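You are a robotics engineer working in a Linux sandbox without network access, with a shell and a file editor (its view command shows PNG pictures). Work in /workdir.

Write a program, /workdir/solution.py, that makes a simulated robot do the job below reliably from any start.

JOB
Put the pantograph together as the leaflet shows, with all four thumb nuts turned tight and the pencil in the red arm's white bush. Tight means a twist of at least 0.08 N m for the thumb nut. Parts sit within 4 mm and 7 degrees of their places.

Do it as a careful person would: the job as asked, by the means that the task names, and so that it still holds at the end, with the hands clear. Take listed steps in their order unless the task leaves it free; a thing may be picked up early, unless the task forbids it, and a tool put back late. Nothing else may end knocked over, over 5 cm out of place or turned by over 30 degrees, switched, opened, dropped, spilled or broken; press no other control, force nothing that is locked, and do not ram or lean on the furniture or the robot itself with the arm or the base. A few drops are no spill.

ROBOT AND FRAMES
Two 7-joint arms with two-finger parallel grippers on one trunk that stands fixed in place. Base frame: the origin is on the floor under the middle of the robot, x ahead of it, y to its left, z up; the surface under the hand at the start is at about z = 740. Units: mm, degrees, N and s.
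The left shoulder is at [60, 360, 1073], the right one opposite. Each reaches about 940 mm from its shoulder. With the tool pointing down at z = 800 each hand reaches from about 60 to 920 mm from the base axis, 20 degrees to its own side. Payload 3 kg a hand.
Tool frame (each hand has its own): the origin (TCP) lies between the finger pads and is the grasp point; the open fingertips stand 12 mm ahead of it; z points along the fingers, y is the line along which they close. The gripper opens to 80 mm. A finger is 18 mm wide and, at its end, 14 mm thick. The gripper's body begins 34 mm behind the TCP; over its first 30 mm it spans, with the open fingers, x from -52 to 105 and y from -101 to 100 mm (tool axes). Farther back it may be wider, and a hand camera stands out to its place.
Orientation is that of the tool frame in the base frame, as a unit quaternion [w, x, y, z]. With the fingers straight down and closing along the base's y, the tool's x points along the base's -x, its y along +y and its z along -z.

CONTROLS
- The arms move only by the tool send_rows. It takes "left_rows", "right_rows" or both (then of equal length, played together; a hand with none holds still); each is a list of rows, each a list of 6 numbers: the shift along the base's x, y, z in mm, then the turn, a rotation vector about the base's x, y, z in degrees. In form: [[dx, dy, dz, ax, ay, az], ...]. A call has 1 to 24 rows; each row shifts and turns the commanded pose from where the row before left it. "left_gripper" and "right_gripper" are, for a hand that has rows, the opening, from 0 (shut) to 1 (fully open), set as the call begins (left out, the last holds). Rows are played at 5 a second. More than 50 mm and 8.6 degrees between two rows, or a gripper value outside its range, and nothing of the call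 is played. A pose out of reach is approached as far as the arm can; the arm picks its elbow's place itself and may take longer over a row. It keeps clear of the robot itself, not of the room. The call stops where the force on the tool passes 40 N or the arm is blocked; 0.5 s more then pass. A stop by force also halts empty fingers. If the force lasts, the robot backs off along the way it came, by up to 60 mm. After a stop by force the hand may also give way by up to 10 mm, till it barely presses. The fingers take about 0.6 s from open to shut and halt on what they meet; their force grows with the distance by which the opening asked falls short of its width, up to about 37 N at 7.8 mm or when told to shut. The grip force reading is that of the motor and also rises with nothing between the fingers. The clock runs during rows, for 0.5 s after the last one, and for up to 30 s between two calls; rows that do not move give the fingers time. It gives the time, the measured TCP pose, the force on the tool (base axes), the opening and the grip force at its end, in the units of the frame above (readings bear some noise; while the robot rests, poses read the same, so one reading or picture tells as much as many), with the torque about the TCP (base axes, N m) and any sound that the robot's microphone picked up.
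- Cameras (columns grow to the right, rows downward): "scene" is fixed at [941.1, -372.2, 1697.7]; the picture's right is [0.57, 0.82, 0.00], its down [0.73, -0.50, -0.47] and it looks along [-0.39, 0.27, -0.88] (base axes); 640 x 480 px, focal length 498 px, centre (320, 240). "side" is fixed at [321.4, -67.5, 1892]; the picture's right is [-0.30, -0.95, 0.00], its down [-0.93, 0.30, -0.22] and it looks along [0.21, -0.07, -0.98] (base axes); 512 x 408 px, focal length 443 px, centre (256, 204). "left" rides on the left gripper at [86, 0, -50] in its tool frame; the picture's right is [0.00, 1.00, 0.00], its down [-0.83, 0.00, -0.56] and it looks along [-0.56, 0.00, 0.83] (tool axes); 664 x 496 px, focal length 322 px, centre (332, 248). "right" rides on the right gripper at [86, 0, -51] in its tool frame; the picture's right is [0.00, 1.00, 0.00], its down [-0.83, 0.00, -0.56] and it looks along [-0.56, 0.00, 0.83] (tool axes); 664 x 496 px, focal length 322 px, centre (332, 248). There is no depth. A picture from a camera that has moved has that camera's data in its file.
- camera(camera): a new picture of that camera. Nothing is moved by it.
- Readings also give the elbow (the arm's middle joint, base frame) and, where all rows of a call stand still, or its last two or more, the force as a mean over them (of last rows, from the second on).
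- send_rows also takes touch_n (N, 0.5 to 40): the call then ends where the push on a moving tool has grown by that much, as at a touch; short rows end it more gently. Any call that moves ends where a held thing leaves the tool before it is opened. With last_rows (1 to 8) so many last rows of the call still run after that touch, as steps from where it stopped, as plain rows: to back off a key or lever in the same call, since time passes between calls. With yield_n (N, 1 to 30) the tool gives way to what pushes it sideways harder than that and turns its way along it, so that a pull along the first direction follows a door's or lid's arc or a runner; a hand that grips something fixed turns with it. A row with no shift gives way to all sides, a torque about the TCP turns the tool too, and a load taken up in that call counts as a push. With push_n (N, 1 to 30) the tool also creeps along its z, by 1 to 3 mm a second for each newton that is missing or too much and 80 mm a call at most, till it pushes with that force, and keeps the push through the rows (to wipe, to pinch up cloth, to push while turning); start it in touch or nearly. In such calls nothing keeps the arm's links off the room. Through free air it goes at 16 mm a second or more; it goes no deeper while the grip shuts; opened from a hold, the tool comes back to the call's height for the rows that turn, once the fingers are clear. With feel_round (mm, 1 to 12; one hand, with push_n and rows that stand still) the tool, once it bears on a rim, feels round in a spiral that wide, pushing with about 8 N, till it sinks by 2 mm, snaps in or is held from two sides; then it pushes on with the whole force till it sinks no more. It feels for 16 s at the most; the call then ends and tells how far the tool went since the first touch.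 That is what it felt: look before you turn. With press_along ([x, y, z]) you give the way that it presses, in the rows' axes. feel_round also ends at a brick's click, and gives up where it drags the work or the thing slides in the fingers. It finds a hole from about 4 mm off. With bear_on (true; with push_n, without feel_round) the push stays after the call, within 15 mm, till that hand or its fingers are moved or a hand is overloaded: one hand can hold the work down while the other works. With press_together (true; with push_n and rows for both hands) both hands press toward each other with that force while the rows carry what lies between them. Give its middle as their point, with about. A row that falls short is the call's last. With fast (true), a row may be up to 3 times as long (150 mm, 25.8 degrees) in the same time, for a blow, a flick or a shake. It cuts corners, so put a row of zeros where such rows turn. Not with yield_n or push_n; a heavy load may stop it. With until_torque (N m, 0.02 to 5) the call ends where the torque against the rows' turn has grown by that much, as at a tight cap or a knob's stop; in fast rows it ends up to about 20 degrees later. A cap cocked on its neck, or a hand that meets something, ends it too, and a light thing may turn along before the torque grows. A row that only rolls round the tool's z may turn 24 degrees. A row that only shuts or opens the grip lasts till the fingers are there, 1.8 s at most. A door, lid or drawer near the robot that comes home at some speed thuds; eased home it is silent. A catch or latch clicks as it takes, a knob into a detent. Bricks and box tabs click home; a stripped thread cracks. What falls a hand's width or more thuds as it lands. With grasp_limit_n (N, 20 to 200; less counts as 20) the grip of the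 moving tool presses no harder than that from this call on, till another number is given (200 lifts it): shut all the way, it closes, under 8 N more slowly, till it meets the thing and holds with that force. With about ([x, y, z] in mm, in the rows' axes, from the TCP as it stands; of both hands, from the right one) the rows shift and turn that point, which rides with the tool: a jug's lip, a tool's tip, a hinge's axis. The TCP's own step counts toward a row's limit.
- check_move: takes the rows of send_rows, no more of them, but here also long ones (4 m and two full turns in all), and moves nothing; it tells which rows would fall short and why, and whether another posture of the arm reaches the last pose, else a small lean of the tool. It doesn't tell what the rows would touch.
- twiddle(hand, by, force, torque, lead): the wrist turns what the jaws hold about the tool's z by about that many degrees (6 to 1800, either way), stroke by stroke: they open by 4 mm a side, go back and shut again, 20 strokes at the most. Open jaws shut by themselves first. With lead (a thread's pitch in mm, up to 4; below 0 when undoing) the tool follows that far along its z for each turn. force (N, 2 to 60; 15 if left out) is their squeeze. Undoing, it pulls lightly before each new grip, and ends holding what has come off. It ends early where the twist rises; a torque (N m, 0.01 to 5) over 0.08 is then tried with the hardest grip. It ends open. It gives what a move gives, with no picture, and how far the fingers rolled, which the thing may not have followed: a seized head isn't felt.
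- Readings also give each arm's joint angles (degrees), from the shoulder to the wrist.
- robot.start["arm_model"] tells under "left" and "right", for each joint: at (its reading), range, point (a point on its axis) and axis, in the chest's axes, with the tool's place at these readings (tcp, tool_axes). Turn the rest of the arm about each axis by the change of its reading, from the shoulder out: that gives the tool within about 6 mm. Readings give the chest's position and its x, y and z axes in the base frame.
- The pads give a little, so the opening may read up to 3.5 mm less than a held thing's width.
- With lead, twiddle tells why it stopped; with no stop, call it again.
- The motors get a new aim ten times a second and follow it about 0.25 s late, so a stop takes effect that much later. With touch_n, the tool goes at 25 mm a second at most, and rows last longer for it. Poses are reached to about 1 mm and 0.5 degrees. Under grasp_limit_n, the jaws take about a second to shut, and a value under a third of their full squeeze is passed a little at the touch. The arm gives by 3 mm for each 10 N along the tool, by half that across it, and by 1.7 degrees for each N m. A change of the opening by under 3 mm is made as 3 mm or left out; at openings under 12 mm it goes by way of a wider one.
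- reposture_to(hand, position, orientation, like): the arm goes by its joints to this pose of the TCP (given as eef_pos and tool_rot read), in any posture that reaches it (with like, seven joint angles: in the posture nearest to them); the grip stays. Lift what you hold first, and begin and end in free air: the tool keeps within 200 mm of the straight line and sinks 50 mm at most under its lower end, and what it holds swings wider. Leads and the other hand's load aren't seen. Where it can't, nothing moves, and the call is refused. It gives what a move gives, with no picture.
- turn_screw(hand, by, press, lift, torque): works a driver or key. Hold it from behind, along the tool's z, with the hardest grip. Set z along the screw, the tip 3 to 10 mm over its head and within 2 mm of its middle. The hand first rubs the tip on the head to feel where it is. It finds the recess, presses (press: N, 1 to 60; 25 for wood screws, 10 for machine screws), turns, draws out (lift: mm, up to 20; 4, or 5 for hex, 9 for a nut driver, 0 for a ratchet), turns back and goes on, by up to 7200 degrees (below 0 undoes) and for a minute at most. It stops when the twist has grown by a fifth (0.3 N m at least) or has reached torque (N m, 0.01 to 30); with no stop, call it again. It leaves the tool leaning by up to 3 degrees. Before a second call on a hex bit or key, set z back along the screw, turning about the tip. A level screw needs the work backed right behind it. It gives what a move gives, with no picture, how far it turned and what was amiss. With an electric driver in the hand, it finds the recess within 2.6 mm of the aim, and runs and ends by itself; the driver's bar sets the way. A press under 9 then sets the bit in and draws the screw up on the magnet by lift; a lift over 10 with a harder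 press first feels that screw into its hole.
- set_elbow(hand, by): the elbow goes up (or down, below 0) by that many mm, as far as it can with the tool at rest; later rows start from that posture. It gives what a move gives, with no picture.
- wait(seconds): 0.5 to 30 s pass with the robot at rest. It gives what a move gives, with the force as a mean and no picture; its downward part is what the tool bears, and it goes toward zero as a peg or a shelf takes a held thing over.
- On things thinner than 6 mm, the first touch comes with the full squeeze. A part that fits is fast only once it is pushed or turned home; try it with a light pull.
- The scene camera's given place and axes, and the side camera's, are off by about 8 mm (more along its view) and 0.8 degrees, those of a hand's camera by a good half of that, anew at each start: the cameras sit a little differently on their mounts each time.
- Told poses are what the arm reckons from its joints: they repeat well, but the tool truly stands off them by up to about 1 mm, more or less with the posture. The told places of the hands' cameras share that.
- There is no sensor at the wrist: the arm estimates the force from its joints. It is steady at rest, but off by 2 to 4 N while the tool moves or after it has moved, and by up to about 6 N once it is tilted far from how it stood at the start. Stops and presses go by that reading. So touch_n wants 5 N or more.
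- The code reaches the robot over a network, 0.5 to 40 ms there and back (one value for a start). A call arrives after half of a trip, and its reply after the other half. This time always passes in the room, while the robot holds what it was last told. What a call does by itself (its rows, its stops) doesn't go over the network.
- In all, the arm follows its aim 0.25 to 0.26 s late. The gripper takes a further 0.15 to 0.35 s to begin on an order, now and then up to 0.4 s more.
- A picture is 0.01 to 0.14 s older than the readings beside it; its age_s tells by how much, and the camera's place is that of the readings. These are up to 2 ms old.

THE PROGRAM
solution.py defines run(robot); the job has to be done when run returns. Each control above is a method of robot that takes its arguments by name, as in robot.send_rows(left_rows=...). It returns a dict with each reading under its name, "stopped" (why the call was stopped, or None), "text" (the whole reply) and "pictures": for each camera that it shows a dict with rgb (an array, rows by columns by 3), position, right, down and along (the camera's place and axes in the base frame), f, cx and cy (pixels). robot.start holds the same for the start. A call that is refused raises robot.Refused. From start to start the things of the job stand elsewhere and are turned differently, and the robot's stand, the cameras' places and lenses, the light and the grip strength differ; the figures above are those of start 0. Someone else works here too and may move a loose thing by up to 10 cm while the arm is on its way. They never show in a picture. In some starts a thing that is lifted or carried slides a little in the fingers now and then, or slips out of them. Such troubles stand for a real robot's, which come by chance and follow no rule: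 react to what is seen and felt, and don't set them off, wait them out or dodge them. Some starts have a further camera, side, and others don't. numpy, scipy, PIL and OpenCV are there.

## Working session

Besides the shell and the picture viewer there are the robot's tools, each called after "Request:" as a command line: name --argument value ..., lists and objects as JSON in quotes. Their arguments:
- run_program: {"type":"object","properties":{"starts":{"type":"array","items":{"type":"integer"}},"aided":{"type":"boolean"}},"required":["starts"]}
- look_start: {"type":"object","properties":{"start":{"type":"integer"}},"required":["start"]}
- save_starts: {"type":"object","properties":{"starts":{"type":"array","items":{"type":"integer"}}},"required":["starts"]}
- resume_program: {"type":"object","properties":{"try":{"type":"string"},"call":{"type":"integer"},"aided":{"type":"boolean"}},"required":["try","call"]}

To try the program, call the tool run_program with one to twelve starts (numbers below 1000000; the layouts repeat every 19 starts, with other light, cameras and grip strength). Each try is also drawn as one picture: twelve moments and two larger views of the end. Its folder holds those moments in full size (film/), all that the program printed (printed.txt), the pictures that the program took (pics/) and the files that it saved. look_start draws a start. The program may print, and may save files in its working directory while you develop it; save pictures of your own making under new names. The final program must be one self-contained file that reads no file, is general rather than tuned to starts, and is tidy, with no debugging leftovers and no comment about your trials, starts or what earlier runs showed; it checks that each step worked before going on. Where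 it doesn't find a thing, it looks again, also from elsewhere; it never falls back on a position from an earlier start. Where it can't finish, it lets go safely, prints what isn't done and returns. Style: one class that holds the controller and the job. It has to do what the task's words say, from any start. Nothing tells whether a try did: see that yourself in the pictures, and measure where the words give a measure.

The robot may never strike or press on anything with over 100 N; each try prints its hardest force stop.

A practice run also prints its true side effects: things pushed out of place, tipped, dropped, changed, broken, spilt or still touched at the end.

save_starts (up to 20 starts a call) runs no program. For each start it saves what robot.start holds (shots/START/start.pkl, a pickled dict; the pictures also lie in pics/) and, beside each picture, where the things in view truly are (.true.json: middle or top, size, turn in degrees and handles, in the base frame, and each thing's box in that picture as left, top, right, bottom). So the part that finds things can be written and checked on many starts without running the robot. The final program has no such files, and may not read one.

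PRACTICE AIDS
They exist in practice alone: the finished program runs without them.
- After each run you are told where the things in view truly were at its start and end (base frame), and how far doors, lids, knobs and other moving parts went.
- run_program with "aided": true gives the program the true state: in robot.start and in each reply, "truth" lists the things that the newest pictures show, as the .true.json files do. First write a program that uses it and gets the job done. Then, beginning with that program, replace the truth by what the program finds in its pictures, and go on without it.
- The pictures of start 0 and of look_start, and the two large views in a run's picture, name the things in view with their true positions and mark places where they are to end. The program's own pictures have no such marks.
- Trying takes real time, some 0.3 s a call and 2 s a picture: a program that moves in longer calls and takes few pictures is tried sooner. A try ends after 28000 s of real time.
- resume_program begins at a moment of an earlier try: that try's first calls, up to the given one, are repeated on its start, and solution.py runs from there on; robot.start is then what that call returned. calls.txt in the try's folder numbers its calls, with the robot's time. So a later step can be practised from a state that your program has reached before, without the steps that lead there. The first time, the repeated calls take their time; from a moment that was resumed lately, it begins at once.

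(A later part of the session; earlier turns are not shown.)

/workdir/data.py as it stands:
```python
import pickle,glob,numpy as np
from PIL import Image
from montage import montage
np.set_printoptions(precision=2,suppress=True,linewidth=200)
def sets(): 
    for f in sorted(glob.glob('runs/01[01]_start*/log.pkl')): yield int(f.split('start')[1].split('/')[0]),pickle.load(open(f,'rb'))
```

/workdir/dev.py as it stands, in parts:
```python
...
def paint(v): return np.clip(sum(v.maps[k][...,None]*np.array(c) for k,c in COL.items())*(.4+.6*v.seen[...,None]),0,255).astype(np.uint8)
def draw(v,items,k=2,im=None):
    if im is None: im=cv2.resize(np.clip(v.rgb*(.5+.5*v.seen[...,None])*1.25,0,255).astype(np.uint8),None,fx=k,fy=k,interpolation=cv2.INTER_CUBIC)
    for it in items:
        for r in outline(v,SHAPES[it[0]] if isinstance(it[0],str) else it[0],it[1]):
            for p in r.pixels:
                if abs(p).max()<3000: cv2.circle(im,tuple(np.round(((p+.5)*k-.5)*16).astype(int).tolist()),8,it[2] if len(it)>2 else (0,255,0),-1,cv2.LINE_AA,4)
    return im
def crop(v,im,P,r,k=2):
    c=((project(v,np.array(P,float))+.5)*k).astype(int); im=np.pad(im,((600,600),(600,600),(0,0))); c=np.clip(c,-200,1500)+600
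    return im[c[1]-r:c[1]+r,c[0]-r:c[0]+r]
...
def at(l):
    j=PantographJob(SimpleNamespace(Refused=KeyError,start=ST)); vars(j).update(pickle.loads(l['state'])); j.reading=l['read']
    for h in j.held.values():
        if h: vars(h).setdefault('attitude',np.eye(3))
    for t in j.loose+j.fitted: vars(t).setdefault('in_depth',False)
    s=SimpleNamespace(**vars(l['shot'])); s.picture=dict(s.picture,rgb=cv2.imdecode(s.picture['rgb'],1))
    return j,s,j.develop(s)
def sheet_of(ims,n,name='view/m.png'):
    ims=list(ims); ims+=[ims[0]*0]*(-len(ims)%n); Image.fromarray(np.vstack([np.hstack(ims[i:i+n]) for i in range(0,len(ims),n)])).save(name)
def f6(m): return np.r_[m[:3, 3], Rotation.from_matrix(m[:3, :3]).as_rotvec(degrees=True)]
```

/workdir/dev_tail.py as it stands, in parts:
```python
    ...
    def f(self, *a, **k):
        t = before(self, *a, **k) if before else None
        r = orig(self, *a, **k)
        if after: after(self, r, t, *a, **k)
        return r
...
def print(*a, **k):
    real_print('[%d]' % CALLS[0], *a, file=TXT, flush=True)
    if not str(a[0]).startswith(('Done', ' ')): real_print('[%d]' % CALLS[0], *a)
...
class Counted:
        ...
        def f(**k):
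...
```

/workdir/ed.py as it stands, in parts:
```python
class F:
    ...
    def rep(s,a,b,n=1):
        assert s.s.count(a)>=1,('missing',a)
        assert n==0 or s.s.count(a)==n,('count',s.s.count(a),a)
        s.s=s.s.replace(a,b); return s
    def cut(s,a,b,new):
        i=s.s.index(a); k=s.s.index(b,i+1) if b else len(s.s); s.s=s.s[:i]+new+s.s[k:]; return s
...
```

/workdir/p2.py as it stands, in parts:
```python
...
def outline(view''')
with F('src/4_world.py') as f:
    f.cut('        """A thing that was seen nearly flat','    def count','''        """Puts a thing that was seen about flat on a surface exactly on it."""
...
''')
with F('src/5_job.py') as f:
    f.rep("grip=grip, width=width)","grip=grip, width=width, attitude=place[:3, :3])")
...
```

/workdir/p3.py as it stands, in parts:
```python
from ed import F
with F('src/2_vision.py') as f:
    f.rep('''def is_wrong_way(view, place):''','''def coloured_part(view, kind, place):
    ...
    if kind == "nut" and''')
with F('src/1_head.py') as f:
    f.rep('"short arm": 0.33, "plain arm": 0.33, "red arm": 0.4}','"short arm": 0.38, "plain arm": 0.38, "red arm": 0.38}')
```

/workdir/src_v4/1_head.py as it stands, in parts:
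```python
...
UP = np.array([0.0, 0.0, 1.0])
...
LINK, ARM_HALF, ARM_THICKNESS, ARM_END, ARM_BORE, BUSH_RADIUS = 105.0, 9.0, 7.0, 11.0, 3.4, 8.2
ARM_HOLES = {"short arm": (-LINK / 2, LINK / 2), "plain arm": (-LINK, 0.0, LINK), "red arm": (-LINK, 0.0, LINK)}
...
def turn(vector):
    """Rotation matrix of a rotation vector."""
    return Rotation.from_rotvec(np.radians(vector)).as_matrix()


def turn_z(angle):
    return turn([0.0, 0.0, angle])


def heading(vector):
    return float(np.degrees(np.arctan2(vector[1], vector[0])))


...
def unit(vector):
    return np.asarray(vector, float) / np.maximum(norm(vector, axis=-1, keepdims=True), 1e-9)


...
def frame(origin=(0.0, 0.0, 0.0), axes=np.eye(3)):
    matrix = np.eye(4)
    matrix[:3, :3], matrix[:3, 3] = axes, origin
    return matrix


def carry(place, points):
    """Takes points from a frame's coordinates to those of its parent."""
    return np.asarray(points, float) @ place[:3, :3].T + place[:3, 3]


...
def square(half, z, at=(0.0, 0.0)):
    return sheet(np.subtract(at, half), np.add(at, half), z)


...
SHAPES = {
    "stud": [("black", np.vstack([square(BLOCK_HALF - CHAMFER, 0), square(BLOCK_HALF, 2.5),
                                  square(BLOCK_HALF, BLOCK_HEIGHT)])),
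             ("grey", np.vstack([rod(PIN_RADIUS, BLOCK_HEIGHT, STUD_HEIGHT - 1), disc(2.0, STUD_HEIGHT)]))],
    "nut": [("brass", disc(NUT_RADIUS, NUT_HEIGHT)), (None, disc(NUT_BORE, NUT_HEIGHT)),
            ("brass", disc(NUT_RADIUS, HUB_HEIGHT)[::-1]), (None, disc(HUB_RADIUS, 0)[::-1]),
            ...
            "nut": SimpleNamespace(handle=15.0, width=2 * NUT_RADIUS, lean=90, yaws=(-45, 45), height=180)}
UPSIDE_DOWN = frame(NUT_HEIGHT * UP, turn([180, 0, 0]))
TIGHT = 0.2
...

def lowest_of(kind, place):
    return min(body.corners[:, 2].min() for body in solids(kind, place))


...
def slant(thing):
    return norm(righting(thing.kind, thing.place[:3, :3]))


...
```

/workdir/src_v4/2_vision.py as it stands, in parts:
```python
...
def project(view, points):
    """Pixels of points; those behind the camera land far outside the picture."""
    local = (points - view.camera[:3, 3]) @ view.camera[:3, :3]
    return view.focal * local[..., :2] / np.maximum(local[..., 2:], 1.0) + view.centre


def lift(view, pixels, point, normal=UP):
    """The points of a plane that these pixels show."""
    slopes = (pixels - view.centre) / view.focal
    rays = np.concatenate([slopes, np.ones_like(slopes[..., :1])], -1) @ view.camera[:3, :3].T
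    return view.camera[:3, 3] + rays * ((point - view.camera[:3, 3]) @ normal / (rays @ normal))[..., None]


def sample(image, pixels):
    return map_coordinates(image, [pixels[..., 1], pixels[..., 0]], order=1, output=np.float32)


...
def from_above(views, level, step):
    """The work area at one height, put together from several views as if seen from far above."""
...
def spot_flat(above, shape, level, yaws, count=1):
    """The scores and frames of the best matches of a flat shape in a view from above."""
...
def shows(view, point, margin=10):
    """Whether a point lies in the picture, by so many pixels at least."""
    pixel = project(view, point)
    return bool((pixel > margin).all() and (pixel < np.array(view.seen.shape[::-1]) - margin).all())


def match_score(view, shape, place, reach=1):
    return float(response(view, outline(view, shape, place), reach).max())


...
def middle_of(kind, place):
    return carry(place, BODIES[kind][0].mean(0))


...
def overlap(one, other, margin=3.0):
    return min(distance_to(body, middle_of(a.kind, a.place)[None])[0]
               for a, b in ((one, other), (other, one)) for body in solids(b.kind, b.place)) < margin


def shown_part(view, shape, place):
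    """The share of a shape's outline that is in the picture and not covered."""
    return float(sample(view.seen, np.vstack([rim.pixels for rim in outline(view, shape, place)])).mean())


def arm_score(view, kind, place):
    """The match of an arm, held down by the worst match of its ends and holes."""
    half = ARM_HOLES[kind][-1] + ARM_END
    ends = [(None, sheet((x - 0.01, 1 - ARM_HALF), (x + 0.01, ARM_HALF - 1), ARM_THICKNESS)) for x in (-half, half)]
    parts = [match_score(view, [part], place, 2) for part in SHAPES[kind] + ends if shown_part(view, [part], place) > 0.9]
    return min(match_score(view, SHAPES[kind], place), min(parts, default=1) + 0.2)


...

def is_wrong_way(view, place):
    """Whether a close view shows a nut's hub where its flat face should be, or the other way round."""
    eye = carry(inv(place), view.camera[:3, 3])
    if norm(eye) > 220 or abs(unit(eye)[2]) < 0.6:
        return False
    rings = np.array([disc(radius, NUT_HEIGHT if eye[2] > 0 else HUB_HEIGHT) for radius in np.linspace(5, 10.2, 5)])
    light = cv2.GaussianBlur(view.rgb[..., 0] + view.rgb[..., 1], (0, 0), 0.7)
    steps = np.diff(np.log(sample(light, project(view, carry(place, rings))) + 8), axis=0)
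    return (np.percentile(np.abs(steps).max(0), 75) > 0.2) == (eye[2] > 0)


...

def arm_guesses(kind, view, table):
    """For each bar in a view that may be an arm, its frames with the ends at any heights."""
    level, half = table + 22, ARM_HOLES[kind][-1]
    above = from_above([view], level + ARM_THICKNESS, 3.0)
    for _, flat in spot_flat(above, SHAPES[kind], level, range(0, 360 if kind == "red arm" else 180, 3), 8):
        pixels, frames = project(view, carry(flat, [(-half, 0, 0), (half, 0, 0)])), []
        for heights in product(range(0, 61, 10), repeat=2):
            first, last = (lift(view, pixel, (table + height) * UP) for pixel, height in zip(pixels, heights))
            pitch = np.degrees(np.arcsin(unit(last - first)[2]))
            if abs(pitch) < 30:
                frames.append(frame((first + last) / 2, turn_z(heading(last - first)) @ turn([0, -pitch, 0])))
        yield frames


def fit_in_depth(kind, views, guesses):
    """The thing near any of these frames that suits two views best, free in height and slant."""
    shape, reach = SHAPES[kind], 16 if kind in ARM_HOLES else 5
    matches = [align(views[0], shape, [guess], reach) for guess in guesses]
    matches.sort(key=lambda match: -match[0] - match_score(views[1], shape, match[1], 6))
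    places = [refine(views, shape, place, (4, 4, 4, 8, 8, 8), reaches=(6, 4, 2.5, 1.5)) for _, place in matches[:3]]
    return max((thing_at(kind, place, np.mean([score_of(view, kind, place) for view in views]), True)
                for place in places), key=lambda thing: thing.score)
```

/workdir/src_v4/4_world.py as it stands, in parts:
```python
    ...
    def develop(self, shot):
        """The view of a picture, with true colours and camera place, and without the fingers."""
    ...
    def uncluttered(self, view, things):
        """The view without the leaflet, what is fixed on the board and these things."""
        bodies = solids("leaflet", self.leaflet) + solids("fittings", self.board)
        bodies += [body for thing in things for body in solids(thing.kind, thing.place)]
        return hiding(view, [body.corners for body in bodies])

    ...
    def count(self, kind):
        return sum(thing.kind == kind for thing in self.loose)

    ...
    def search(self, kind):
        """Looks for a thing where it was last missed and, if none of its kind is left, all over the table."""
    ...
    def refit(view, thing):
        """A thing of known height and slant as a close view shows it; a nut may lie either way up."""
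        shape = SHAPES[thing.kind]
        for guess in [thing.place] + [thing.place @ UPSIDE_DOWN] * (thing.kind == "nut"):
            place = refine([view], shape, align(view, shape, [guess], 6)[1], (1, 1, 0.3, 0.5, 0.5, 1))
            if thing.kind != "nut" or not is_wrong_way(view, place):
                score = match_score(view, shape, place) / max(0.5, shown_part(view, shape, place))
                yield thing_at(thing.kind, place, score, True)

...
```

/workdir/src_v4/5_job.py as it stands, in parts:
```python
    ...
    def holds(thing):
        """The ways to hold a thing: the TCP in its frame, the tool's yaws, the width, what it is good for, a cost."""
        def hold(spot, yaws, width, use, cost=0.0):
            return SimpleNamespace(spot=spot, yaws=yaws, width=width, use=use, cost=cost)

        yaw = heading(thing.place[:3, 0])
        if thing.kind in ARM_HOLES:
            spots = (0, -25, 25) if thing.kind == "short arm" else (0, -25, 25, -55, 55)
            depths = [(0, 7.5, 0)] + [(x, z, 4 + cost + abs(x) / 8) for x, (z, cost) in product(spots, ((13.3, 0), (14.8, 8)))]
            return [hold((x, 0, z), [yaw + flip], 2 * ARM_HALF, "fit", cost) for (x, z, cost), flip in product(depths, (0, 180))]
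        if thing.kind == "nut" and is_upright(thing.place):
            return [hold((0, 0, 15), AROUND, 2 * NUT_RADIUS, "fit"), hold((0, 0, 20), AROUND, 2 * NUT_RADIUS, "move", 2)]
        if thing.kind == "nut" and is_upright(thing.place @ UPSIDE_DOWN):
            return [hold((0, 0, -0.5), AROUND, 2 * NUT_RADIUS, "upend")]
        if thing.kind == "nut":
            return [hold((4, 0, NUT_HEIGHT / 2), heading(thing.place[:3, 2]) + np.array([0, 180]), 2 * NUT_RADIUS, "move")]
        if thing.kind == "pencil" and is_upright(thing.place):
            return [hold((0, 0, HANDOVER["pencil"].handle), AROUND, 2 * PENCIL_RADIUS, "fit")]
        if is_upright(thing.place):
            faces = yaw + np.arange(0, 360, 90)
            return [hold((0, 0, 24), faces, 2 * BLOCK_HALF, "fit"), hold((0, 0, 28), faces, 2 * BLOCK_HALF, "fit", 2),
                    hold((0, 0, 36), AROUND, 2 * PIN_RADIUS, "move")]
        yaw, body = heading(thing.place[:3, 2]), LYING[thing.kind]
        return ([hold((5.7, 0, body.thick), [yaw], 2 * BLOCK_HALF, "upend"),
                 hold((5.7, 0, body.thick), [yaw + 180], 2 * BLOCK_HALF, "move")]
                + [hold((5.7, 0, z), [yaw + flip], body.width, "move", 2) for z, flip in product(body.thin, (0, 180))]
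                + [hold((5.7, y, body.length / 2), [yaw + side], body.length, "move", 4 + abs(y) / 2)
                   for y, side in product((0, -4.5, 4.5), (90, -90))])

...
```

```bash
cd /workdir && cat > t30.py <<'E'
import re,glob,sys,numpy as np
np.set_printoptions(precision=1,suppress=True,linewidth=200)
for d in sorted(sum((glob.glob('runs/%s*'%a) for a in sys.argv[1:]),[])):
    R={}; kind=None; off=''
    for line in open(d+'/log.txt'):
        m=re.search(r'offset (\[.*?\])',line)
        if m: off=m.group(1)
        m=re.search(r'grasp (stud|nut|pencil|\w+ arm) (left|right).*\] (\w+) w',line)
        if m: kind=(m.group(1)[-3:],m.group(2)[0]) if m.group(3)=='fit' else None; k2=kind
        m=re.search(r'grip change \[(.*?)\]',line)
        if m and kind: R.setdefault(kind,[]).append(np.array(m.group(1).split(),float)[:3]); kind=None
    print(d[5:],off,' '.join('%s%s %d %s'%(k[0],k[1],len(v),np.median(v,0)) for k,v in sorted(R.items())), 'FEEL',open(d+'/log.txt').read().count('FEEL'))
E
python t30.py 016 018
```

```text
016_start76  arml 4 [-0.6 -0.3  0.4] nutr 4 [ 0.1 -0.3 -0.3] tudl 1 [-0.4 -0.2 -0.3] tudr 3 [-0.3 -0.3 -0.5] FEEL 0
016_start78  arml 4 [-0.5  0.1  0.5] nutl 2 [ 0.1  0.2 -0.5] nutr 2 [ 0.1  0.  -0.1] tudl 3 [-0.5  0.1 -0.1] tudr 1 [ 0.   0.1 -0.4] FEEL 0
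016_start79  arml 4 [-0.9  0.2  0.9] nutl 3 [ 0.1  0.2 -0.4] nutr 1 [ 0.   0.5 -0.1] tudl 2 [-0.4  0.2 -0.3] tudr 2 [-0.4  0.5 -0.2] FEEL 1
016_start80  arml 4 [-0.3 -0.1  0.9] nutl 1 [ 0.1  0.  -0.4] nutr 3 [ 0.1  0.  -0.2] tudr 4 [-0.3  0.1  0. ] FEEL 0
016_start83  arml 4 [-0.3 -0.2  0.1] nutl 7 [ 0.2 -0.1 -2. ] nutr 3 [ 0.1  0.  -0.2] tudl 2 [-0.3 -0.2 -0.9] tudr 2 [-0.2 -0.1 -0.2] FEEL 11
016_start84  tudl 1 [-0.2  0.1  0. ] FEEL 1
016_start88  arml 4 [-0.9 -0.1  1. ] nutl 6 [ 0.1 -0.1  0. ] nutr 1 [ 0.  -0.3 -0.2] tudl 3 [-0.3 -0.1  0.2] tudr 1 [-0.1 -0.4 -0.1] FEEL 16
016_start89  arml 4 [-0.2  0.4  0.2] nutr 4 [ 0.1  0.  -0.2] tudr 4 [-0.3  0.  -0.2] FEEL 0
016_start91  arml 4 [-0.6  0.2  0.5] nutl 1 [-0.4  0.2  0.6] nutr 3 [ 0.1  0.1 -0.1] tudr 4 [-0.3  0.2 -0.6] FEEL 2
016_start94  arml 4 [-0.6  0.   0.1] nutl 2 [ 0.1  0.1 -0.7] nutr 2 [ 0.2  0.2 -0.3] tudl 2 [-0.2  0.  -0.9] tudr 2 [-0.2  0.2 -0.3] FEEL 0
018_start100 [-0.9 -1.3 -2.2] arml 4 [-0.6 -0.2  0.6] nutl 2 [ 0.1 -0.2  1.4] nutr 2 [ 0.1  0.5 -0.6] tudl 1 [-0.3 -0.3 -0.5] tudr 3 [ 0.   0.5 -0.4] FEEL 0
018_start101 [-0.2 -1.4  0.1] arml 4 [-0.1 -0.2  0.3] nutl 1 [ 0.1 -0.1 -0.4] nutr 3 [ 0.1 -0.3 -0.2] tudl 1 [-0.5 -0.2 -0.1] tudr 3 [-0.2 -0.3 -0.2] FEEL 1
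018_start102 [1.7 0.7 0.5] arml 4 [-0.7 -0.3  0.6] nutl 2 [ 0.1 -0.3  0. ] nutr 2 [ 0.  -0.1 -0.5] tudl 2 [-0.1 -0.4  0. ] tudr 2 [-0.4 -0.2  0. ] FEEL 1
018_start103 [-1.  -1.  -0.2] arml 6 [-1.8  0.1  0.2] nutl 3 [ 0.1  0.1 -0.5] nutr 1 [ 0.2  0.  -0.6] tudl 3 [-0.6  0.1 -1.6] tudr 2 [-0.3  0.1 -0.1] FEEL 8
018_start104 [ 1.  -0.2  1. ] arml 4 [-0.5 -0.1  0.3] nutr 4 [ 0.1  0.1 -0.1] tudl 1 [-0.2  0.  -0.1] tudr 3 [-0.5  0.   0.2] FEEL 0
018_start105 [ 1.3 -0.2 -0.1] arml 4 [-0.6 -0.2  2. ] nutl 2 [ 0.  -0.2 -0.2] nutr 2 [ 0.2 -0.1 -0.3] tudl 2 [-0.1 -0.2 -0.8] tudr 2 [-0.6 -0.2  0.3] FEEL 1
018_start106 [-1.3 -1.2 -0.7] arml 4 [-0.3 -0.2  0.1] nutl 2 [ 0.1 -0.3 -0.5] nutr 2 [ 0.1 -0.5  0.1] tudl 2 [-0.2 -0.3 -0.4] tudr 2 [-0.6 -0.5  0. ] FEEL 1
018_start109 [1.7 0.6 0.6] arml 4 [-0.7  0.3  0.4] nutl 1 [ 0.   0.3 -0.1] nutr 3 [ 0.1  0.1 -0.3] tudr 4 [-0.2  0.2 -0.1] FEEL 1
018_start111 [0.4 1.  1.6] arml 4 [-0.3  0.5  0.3] nutl 2 [ 0.1  0.5 -0.3] nutr 2 [ 0.2  0.1 -0.3] tudl 2 [-0.1  0.5 -0.3] tudr 2 [-0.3  0.2 -0.2] FEEL 0
018_start112 [ 1.5 -0.8 -0.9] arml 4 [-0.6 -0.7  0.4] nutl 4 [ 0.1 -0.7  0.1] tudl 2 [-0.1 -0.6  0. ] tudr 2 [ 0.1 -0.1 -0.5] FEEL 0
018_start95 [1.5 0.1 0.2] arml 4 [-0.2 -0.2  0. ] nutl 1 [ 0.1 -0.1  0.3] nutr 3 [ 0.1 -0.1 -0.4] tudr 4 [ 0.  -0.2 -0.1] FEEL 0
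018_start96 [-1.4  1.7  0.4] arml 4 [-0.3 -0.3  0.6] nutl 4 [ 0.2 -0.3 -0.2] tudl 2 [-0.2 -0.3  0.2] tudr 2 [-0.3  1.1 -0.3] FEEL 0
```

```bash
cd /workdir && cat > t31.py <<'E'
from dev import *
S=pickle.load(open('set_pairs.pkl','rb')); ims=[]
for i in map(int,sys.argv[1:]):
    kind,a,b,T=S[i]; j,_,v0=at(a); v1=j.develop(at(b)[1]); print(i,kind,T[0])
    for v in (v0,v1): ims.append(crop(v,draw(j.uncluttered(v,[]),[]),T[0]['centre'],200))
sheet_of(ims,4)
E
python t31.py 3 9 30 31 34 35 62 63 | cut -c1-250
```

```text
3 short arm {'name': 'short arm', 'centre': [687.0, 352.0, 749.0], 'size': [127.0, 18.0, 7.0], 'yaw': -5.0, 'tilt': 90, 'foot_top_z': [740.0, 758.0]}
9 short arm {'name': 'short arm', 'centre': [687.0, 352.0, 749.0], 'size': [127.0, 18.0, 7.0], 'yaw': -5.0, 'tilt': 90, 'foot_top_z': [740.0, 758.0]}
30 short arm {'name': 'short arm', 'centre': [457.0, 73.0, 763.0], 'size': [127.0, 18.0, 7.0], 'yaw': -52.0, 'tilt': 90, 'foot_top_z': [754.0, 772.0]}
31 short arm {'name': 'short arm', 'centre': [457.0, 73.0, 763.0], 'size': [127.0, 18.0, 7.0], 'yaw': -52.0, 'tilt': 90, 'foot_top_z': [754.0, 772.0]}
34 red arm {'name': 'long red arm', 'centre': [486.0, 155.0, 770.0], 'size': [232.0, 18.0, 7.0], 'yaw': -46.0, 'tilt': 0, 'foot_top_z': [766.0, 773.0]}
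35 red arm {'name': 'long red arm', 'centre': [486.0, 155.0, 770.0], 'size': [232.0, 18.0, 7.0], 'yaw': -46.0, 'tilt': 0, 'foot_top_z': [766.0, 773.0]}
62 red arm {'name': 'long red arm', 'centre': [575.0, 177.0, 778.0], 'size': [232.0, 18.0, 7.0], 'yaw': -79.0, 'tilt': 101, 'foot_top_z': [754.0, 802.0]}
63 red arm {'name': 'long red arm', 'centre': [575.0, 177.0, 778.0], 'size': [232.0, 18.0, 7.0], 'yaw': -79.0, 'tilt': 101, 'foot_top_z': [754.0, 802.0]}
```

View /workdir/view/m.png

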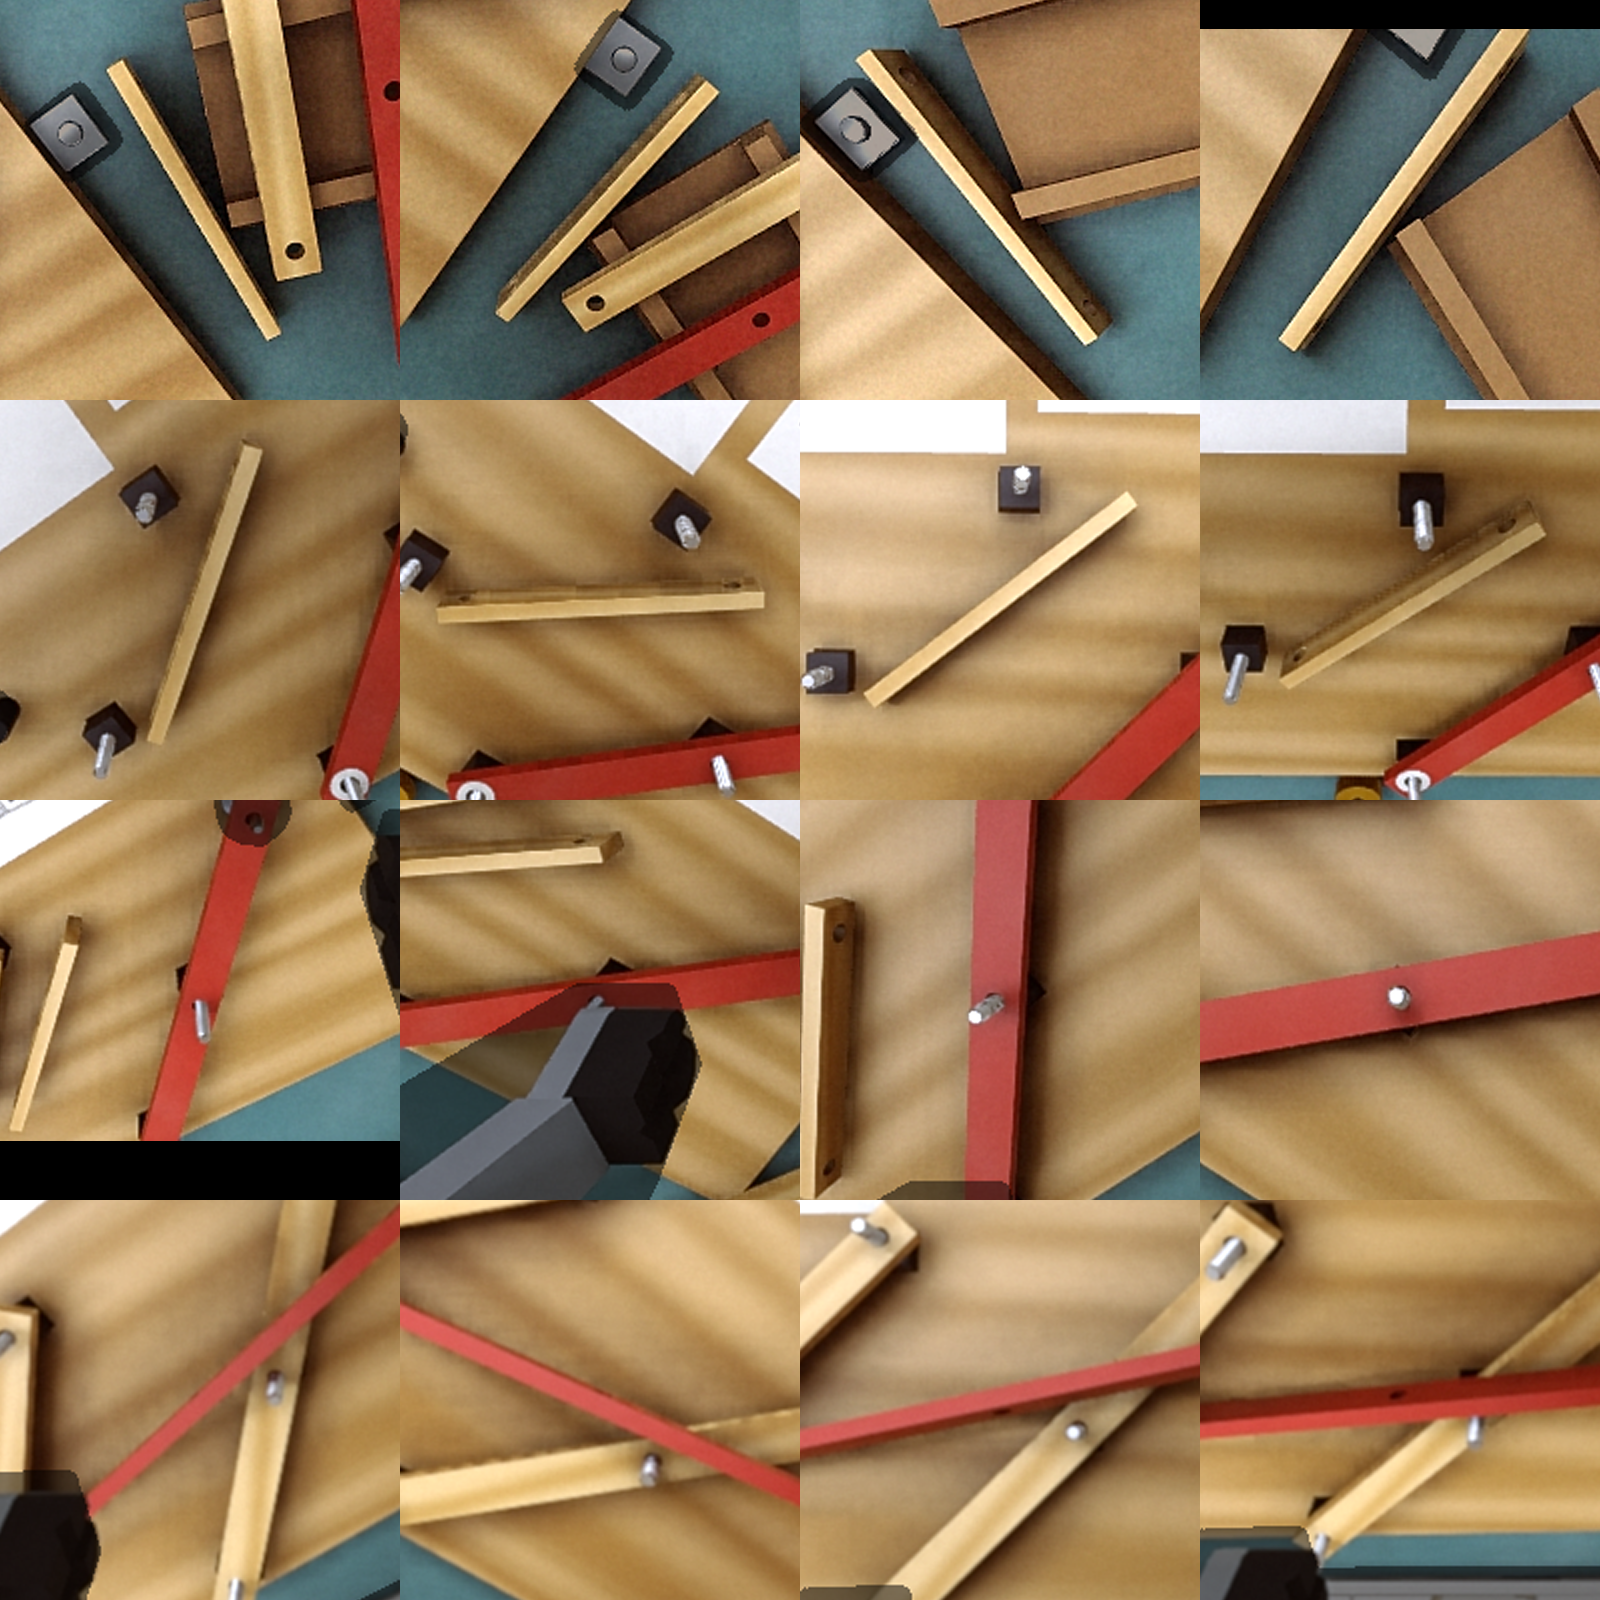

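```bash
cd /workdir && cat > t32.py <<'E'
from dev import *
S=pickle.load(open('set_pairs.pkl','rb')); ims=[]
for i in (62,63,64,65,66):
    kind,a,b,T=S[i]; j,_,v0=at(a); v1=j.develop(at(b)[1]); t=T[0]; d=turn_z(t['yaw'])[:,0]
    for v in (v0,v1):
        for s in (-1,1):
            P=np.array(t['centre'])+s*103*d
            if shows(v,P,20): ims.append(crop(v,draw(v,[],3),P,110,3))
sheet_of(ims,6)
E
python t32.py
```

```text
(no output)
```

View /workdir/view/m.png

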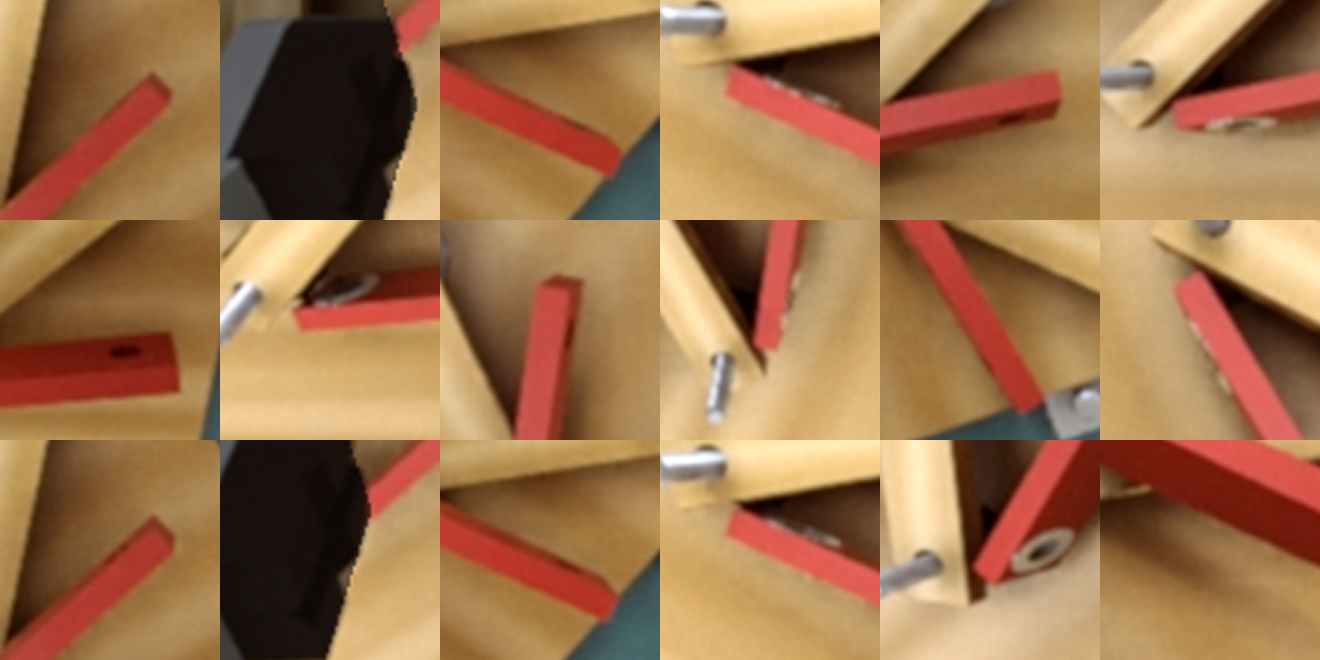

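```bash
cd /workdir && cat > p4.py <<'E'
from ed import F
with F('src/1_head.py') as f:
    f.rep('''UPSIDE_DOWN = frame(''','''ON_EDGE = frame((0, ARM_THICKNESS / 2, ARM_THICKNESS - ARM_HALF), turn([90, 0, 0]))
UPSIDE_DOWN = frame(''')
    f.rep('''def lowest_of(kind, place):''','''def is_on_edge(kind, place):
    return kind in ARM_HOLES and abs(place[2, 1]) > 0.7


def shape_of(kind, place):
    """A thing's shape; an arm that stands on edge is known by the narrow face on top."""
    if is_on_edge(kind, place):
        colour, corners = SHAPES[kind][0]
        return [(colour, corners[corners[:, 1] * place[2, 1] > 0])]
    return SHAPES[kind]


def lowest_of(kind, place):''')
with F('src/2_vision.py') as f:
    f.cut('def arm_score(','def is_wrong_way(','''def upper_face(kind, place):
    """The middle of an arm's upper face, and a vector across it that stops short of its rims."""
    if is_on_edge(kind, place):
        return np.array([0, ARM_HALF * np.sign(place[2, 1]), ARM_THICKNESS / 2]), (ARM_THICKNESS / 2 - 1) * UP
    return ARM_THICKNESS * UP, np.array([0, ARM_HALF - 1, 0])


def arm_score(view, kind, place):
    """The match of an arm, held down by the worst match of its ends and holes."""
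    shape, (middle, across) = shape_of(kind, place), upper_face(kind, place)
    ends = [(None, np.array([middle + (end + x, 0, 0) + y * across for x, y in square(1, 0)[:, :2] * (0.01, 1)]))
            for end in np.array([-1, 1]) * (ARM_HOLES[kind][-1] + ARM_END)]
    parts = [match_score(view, [part], place, 2) for part in shape + ends if shown_part(view, [part], place) > 0.9]
    return min(match_score(view, shape, place), min(parts, default=1) + 0.2)


def coloured_part(view, kind, place):
    """The share of an arm's middle line, between its holes, that shows the arm's colour."""
    points = [(x + step, 0, 0) for x in ARM_HOLES[kind][:-1] for step in np.linspace(12, LINK - 12, 20)]
    pixels = project(view, carry(place, points + upper_face(kind, place)[0]))
    seen = sample(view.seen, pixels)
    return float(sample(view.maps[SHAPES[kind][0][0]], pixels) @ seen / max(seen.sum(), 1))


''')
    f.cut('def arm_guesses(','def fit_in_depth(','''def arm_guesses(kind, view, table):
    """For each bar in a view that may be an arm, flat or on edge, its frames with the ends at any heights."""
    level, half = table + 22, ARM_HOLES[kind][-1]
    for attitude, step in ((np.eye(4), 3), (ON_EDGE, 2)):
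        above = from_above([view], level + ARM_THICKNESS, step)
        shape = [(colour, carry(attitude, corners)) for colour, corners in shape_of(kind, attitude)]
        is_sided = any(colour == "white" for colour, _ in shape)
        for _, flat in spot_flat(above, shape, level, range(0, 360 if is_sided else 180, step), 8):
            pixels, frames = project(view, carry(flat, [(-half, 0, 0), (half, 0, 0)])), []
            for heights in product(range(0, 61, 10), repeat=2):
                first, last = (lift(view, pixel, (table + height) * UP) for pixel, height in zip(pixels, heights))
                pitch = np.degrees(np.arcsin(unit(last - first)[2]))
                if abs(pitch) < 30:
                    axes = turn_z(heading(last - first)) @ turn([0, -pitch, 0])
                    frames.append(frame((first + last) / 2, axes) @ attitude)
            yield frames


''')
    f.rep('shape, reach = SHAPES[kind], 16 if kind in ARM_HOLES else 5','shape, reach = shape_of(kind, guesses[0]), 16 if kind in ARM_HOLES else 5')
with F('src/4_world.py') as f:
    f.rep('''        shape = SHAPES[thing.kind]
        for guess in [thing.place]''','''        shape = shape_of(thing.kind, thing.place)
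        for guess in [thing.place]''')
with F('src/5_job.py') as f:
    f.rep('''            spots = (0, -25, 25) if thing.kind == "short arm" else (0, -25, 25, -55, 55)
''','''            spots = (0, -25, 25) if thing.kind == "short arm" else (0, -25, 25, -55, 55)
            if is_on_edge(thing.kind, thing.place):
                y = (ARM_HALF + 4) * np.sign(thing.place[2, 1])
                return [hold((x, y, ARM_THICKNESS / 2), (yaw, yaw + 180), ARM_THICKNESS, "move", abs(x) / 8) for x in spots]
''')
E
python p4.py && cat > t33.py <<'E'
from dev import *
S=pickle.load(open('set_pairs.pkl','rb'))
for i in map(int,sys.argv[1:]):
    kind,a,b,T=S[i]; j,_,v0=at(a); v1=j.develop(at(b)[1]); views=[j.uncluttered(v,[]) for v in (v0,v1)]; t0=time.time()
    out=[]
    for th in sorted((fit_in_depth(kind,views,g) for g in arm_guesses(kind,views[0],j.table)),key=lambda t:-t.score):
        if th.score<0.27: continue
        m=middle_of(kind,th.place); true=any(norm(m-np.array(x['centre']))<9 for x in T)
        if any(o.kind in ARM_HOLES and overlap(th,o,3.0*(o.kind==kind)) for o in j.loose+j.fitted): continue
        out.append('%s%s %.2f %s sl%.0f'%('TRUE' if true else 'no',' edge'*int(is_on_edge(kind,th.place)),th.score,m.round().astype(int),slant(th)))
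    print(i,a['run'][9:],kind,[np.round(x['centre']).astype(int).tolist() for x in T],'%.0fs |'%(time.time()-t0),' ; '.join(out[:3]),flush=True)
E
(python t33.py 3 4 5 8 9 11 13 14 15 16 28 29 30 31 32 > a.out &  python t33.py 33 39 62 63 64 65 66 69 70 84 88 114 123 130 2 > b.out; wait); cat a.out b.out | cut -c1-200
```

```text
3 59 short arm [[687, 352, 749]] 11s | TRUE edge 0.70 [687 351 752] sl1 ; no edge 0.35 [744 484 760] sl10
4 59 short arm [[687, 352, 749]] 10s | no edge 0.31 [683 346 777] sl24
5 59 short arm [[687, 352, 749]] 12s | TRUE edge 0.70 [687 351 752] sl2 ; no edge 0.37 [737 462 759] sl9
8 59 short arm [[687, 352, 749]] 10s | TRUE edge 0.48 [681 352 751] sl3 ; no edge 0.34 [554 323 754] sl36 ; no 0.28 [499 256 769] sl26
9 59 short arm [[687, 352, 749]] 12s | TRUE edge 0.67 [687 351 750] sl3 ; no edge 0.31 [726 456 812] sl12
11 59 short arm [] 11s | no edge 0.51 [ 669 -189  751] sl5 ; no edge 0.32 [ 666 -159  782] sl14 ; no edge 0.27 [764 217 768] sl23
13 59 short arm [] 12s | no edge 0.48 [550 -54 743] sl5
14 59 short arm [] 12s | no edge 0.48 [561 -51 746] sl4 ; no edge 0.47 [561 -51 746] sl4 ; no edge 0.41 [575 -51 746] sl5
15 59 short arm [] 11s | no edge 0.70 [554 -51 747] sl6 ; no edge 0.70 [554 -51 747] sl6 ; no edge 0.49 [683 166 781] sl1
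16 59 short arm [] 12s | no edge 0.34 [ 669 -185  763] sl24
28 60 plain arm [[521, 296, 758]] 18s | TRUE edge 0.65 [521 297 758] sl5 ; no edge 0.46 [577 153 740] sl19 ; no edge 0.46 [577 148 739] sl20
29 60 plain arm [] 19s | no edge 0.55 [293 148 747] sl8 ; no edge 0.55 [293 148 749] sl6 ; no edge 0.47 [ 407 -101  745] sl6
30 60 short arm [[457, 73, 763]] 10s | no edge 0.31 [568 271 761] sl7
31 60 short arm [[457, 73, 763]] 11s | no edge 0.45 [355 -99 747] sl6 ; no 0.35 [570  26 755] sl27 ; no 0.35 [570  25 755] sl27
32 60 red arm [] 16s | 
33 60 red arm [] 16s | 
39 60 red arm [] 19s | no 0.30 [518 121 775] sl27
62 64 red arm [[575, 177, 778]] 19s | no edge 0.41 [571 202 781] sl17 ; no edge 0.40 [572 198 779] sl17
63 64 red arm [[575, 177, 778]] 17s | TRUE edge 0.57 [576 177 778] sl12
64 64 red arm [[575, 177, 778]] 19s | TRUE edge 0.55 [575 176 775] sl7
65 64 red arm [[575, 177, 778]] 18s | TRUE edge 0.69 [576 178 778] sl14 ; TRUE edge 0.67 [577 179 776] sl17 ; no edge 0.40 [574 196 778] sl16
66 64 red arm [[575, 177, 778]] 17s | TRUE edge 0.70 [575 174 774] sl11 ; TRUE edge 0.70 [575 174 774] sl11 ; no edge 0.44 [577 155 768] sl12
69 64 red arm [] 20s | 
70 64 red arm [] 16s | 
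84 66 short arm [[599, -7, 783]] 11s | TRUE 0.52 [598  -7 781] sl12
88 66 short arm [[575, 101, 769]] 11s | TRUE 0.54 [575 101 770] sl11
114 71 plain arm [[585, 300, 762]] 17s | TRUE 0.67 [586 300 764] sl5 ; TRUE edge 0.52 [589 305 758] sl6 ; no edge 0.37 [584 306 753] sl6
123 75 short arm [[497, 204, 757]] 11s | TRUE 0.61 [496 205 758] sl1 ; no edge 0.51 [605  57 769] sl25 ; no 0.28 [592  69 784] sl35
130 75 short arm [[497, 204, 757]] 10s | TRUE 0.62 [496 205 758] sl2 ; no 0.30 [611  41 766] sl26
2 59 plain arm [[698, 344, 758]] 18s | TRUE 0.68 [698 343 760] sl2 ; TRUE edge 0.55 [701 349 754] sl5 ; no edge 0.47 [780 181 737] sl22
```

```bash
cd /workdir && cat > t34.py <<'E'
from dev import *
S=pickle.load(open('set_pairs.pkl','rb')); ims=[]
for i in (30,31):
    kind,a,b,T=S[i]; j,_,v0=at(a); v1=j.develop(at(b)[1]); views=[j.uncluttered(v,[]) for v in (v0,v1)]; t=T[0]
    g=frame(np.array(t['centre'])+[0,0,2],turn_z(t['yaw']))@ON_EDGE
    th=fit_in_depth(kind,views,[g]); print(th.score,f6(th.place),[(round(match_score(v,shape_of(kind,g),th.place),2),round(arm_score(v,kind,th.place),2),round(coloured_part(v,kind,th.place),2)) for v in views])
    above=from_above([views[0]],j.table+29,2); shape=[(c,carry(ON_EDGE,p)) for c,p in shape_of(kind,ON_EDGE)]
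    C=spot_flat(above,shape,j.table+22,range(0,180,2),30); print([(round(float(s),2),p[:2,3].round().tolist()) for s,p in C])
    im=draw(views[0],[(shape,p) for s,p in C[:12]],1); ims+=[im,paint(views[0])]
sheet_of(ims,2)
E
python t34.py
```

```text
0.496900349855423 [459.57  75.08 762.28  82.63 -40.3  -40.53] [(0.52, 0.52, 1.0), (0.48, 0.48, 1.0)]
[(0.85, [298.0, 16.0]), (0.63, [570.0, 272.0]), (0.62, [550.0, 280.0]), (0.61, [564.0, 184.0]), (0.61, [564.0, -0.0]), (0.59, [562.0, -24.0]), (0.58, [488.0, 292.0]), (0.57, [492.0, 302.0]), (0.56, [384.0, 156.0]), (0.53, [400.0, 28.0]), (0.53, [514.0, 294.0]), (0.52, [350.0, -88.0]), (0.52, [360.0, -88.0]), (0.51, [506.0, 156.0]), (0.51, [544.0, 264.0]), (0.51, [522.0, 140.0]), (0.5, [456.0, 74.0]), (0.49, [528.0, 272.0]), (0.48, [482.0, 180.0]), (0.47, [494.0, 124.0]), (0.46, [564.0, 44.0]), (0.45, [328.0, 84.0]), (0.45, [358.0, 84.0]), (0.45, [460.0, 160.0]), (0.43, [554.0, 106.0]), (0.43, [520.0, 98.0]), (0.42, [508.0, 110.0]), (0.35, [564.0, 74.0]), (0.34, [512.0, 252.0]), (0.33, [458.0, 254.0])]
0.4294518083333969 [459.38  75.3  762.89  82.74 -40.28 -40.55] [(0.4, 0.4, 0.74), (0.46, 0.46, 1.0)]
[(0.83, [302.0, 14.0]), (0.58, [570.0, 38.0]), (0.57, [358.0, -92.0]), (0.57, [492.0, 290.0]), (0.57, [570.0, 48.0]), (0.55, [570.0, 68.0]), (0.55, [514.0, 298.0]), (0.54, [388.0, 142.0]), (0.54, [388.0, 152.0]), (0.53, [526.0, 294.0]), (0.52, [570.0, 90.0]), (0.52, [526.0, 138.0]), (0.52, [304.0, 190.0]), (0.51, [512.0, 152.0]), (0.48, [304.0, 140.0]), (0.48, [570.0, 10.0]), (0.47, [304.0, 150.0]), (0.46, [352.0, 80.0]), (0.46, [362.0, 80.0]), (0.46, [498.0, 122.0]), (0.46, [404.0, 14.0]), (0.45, [464.0, 156.0]), (0.45, [474.0, 146.0]), (0.45, [484.0, 136.0]), (0.44, [366.0, 250.0]), (0.44, [512.0, 106.0]), (0.43, [456.0, 74.0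]), (0.42, [524.0, 96.0]), (0.41, [404.0, 52.0]), (0.41, [404.0, 36.0])]
```

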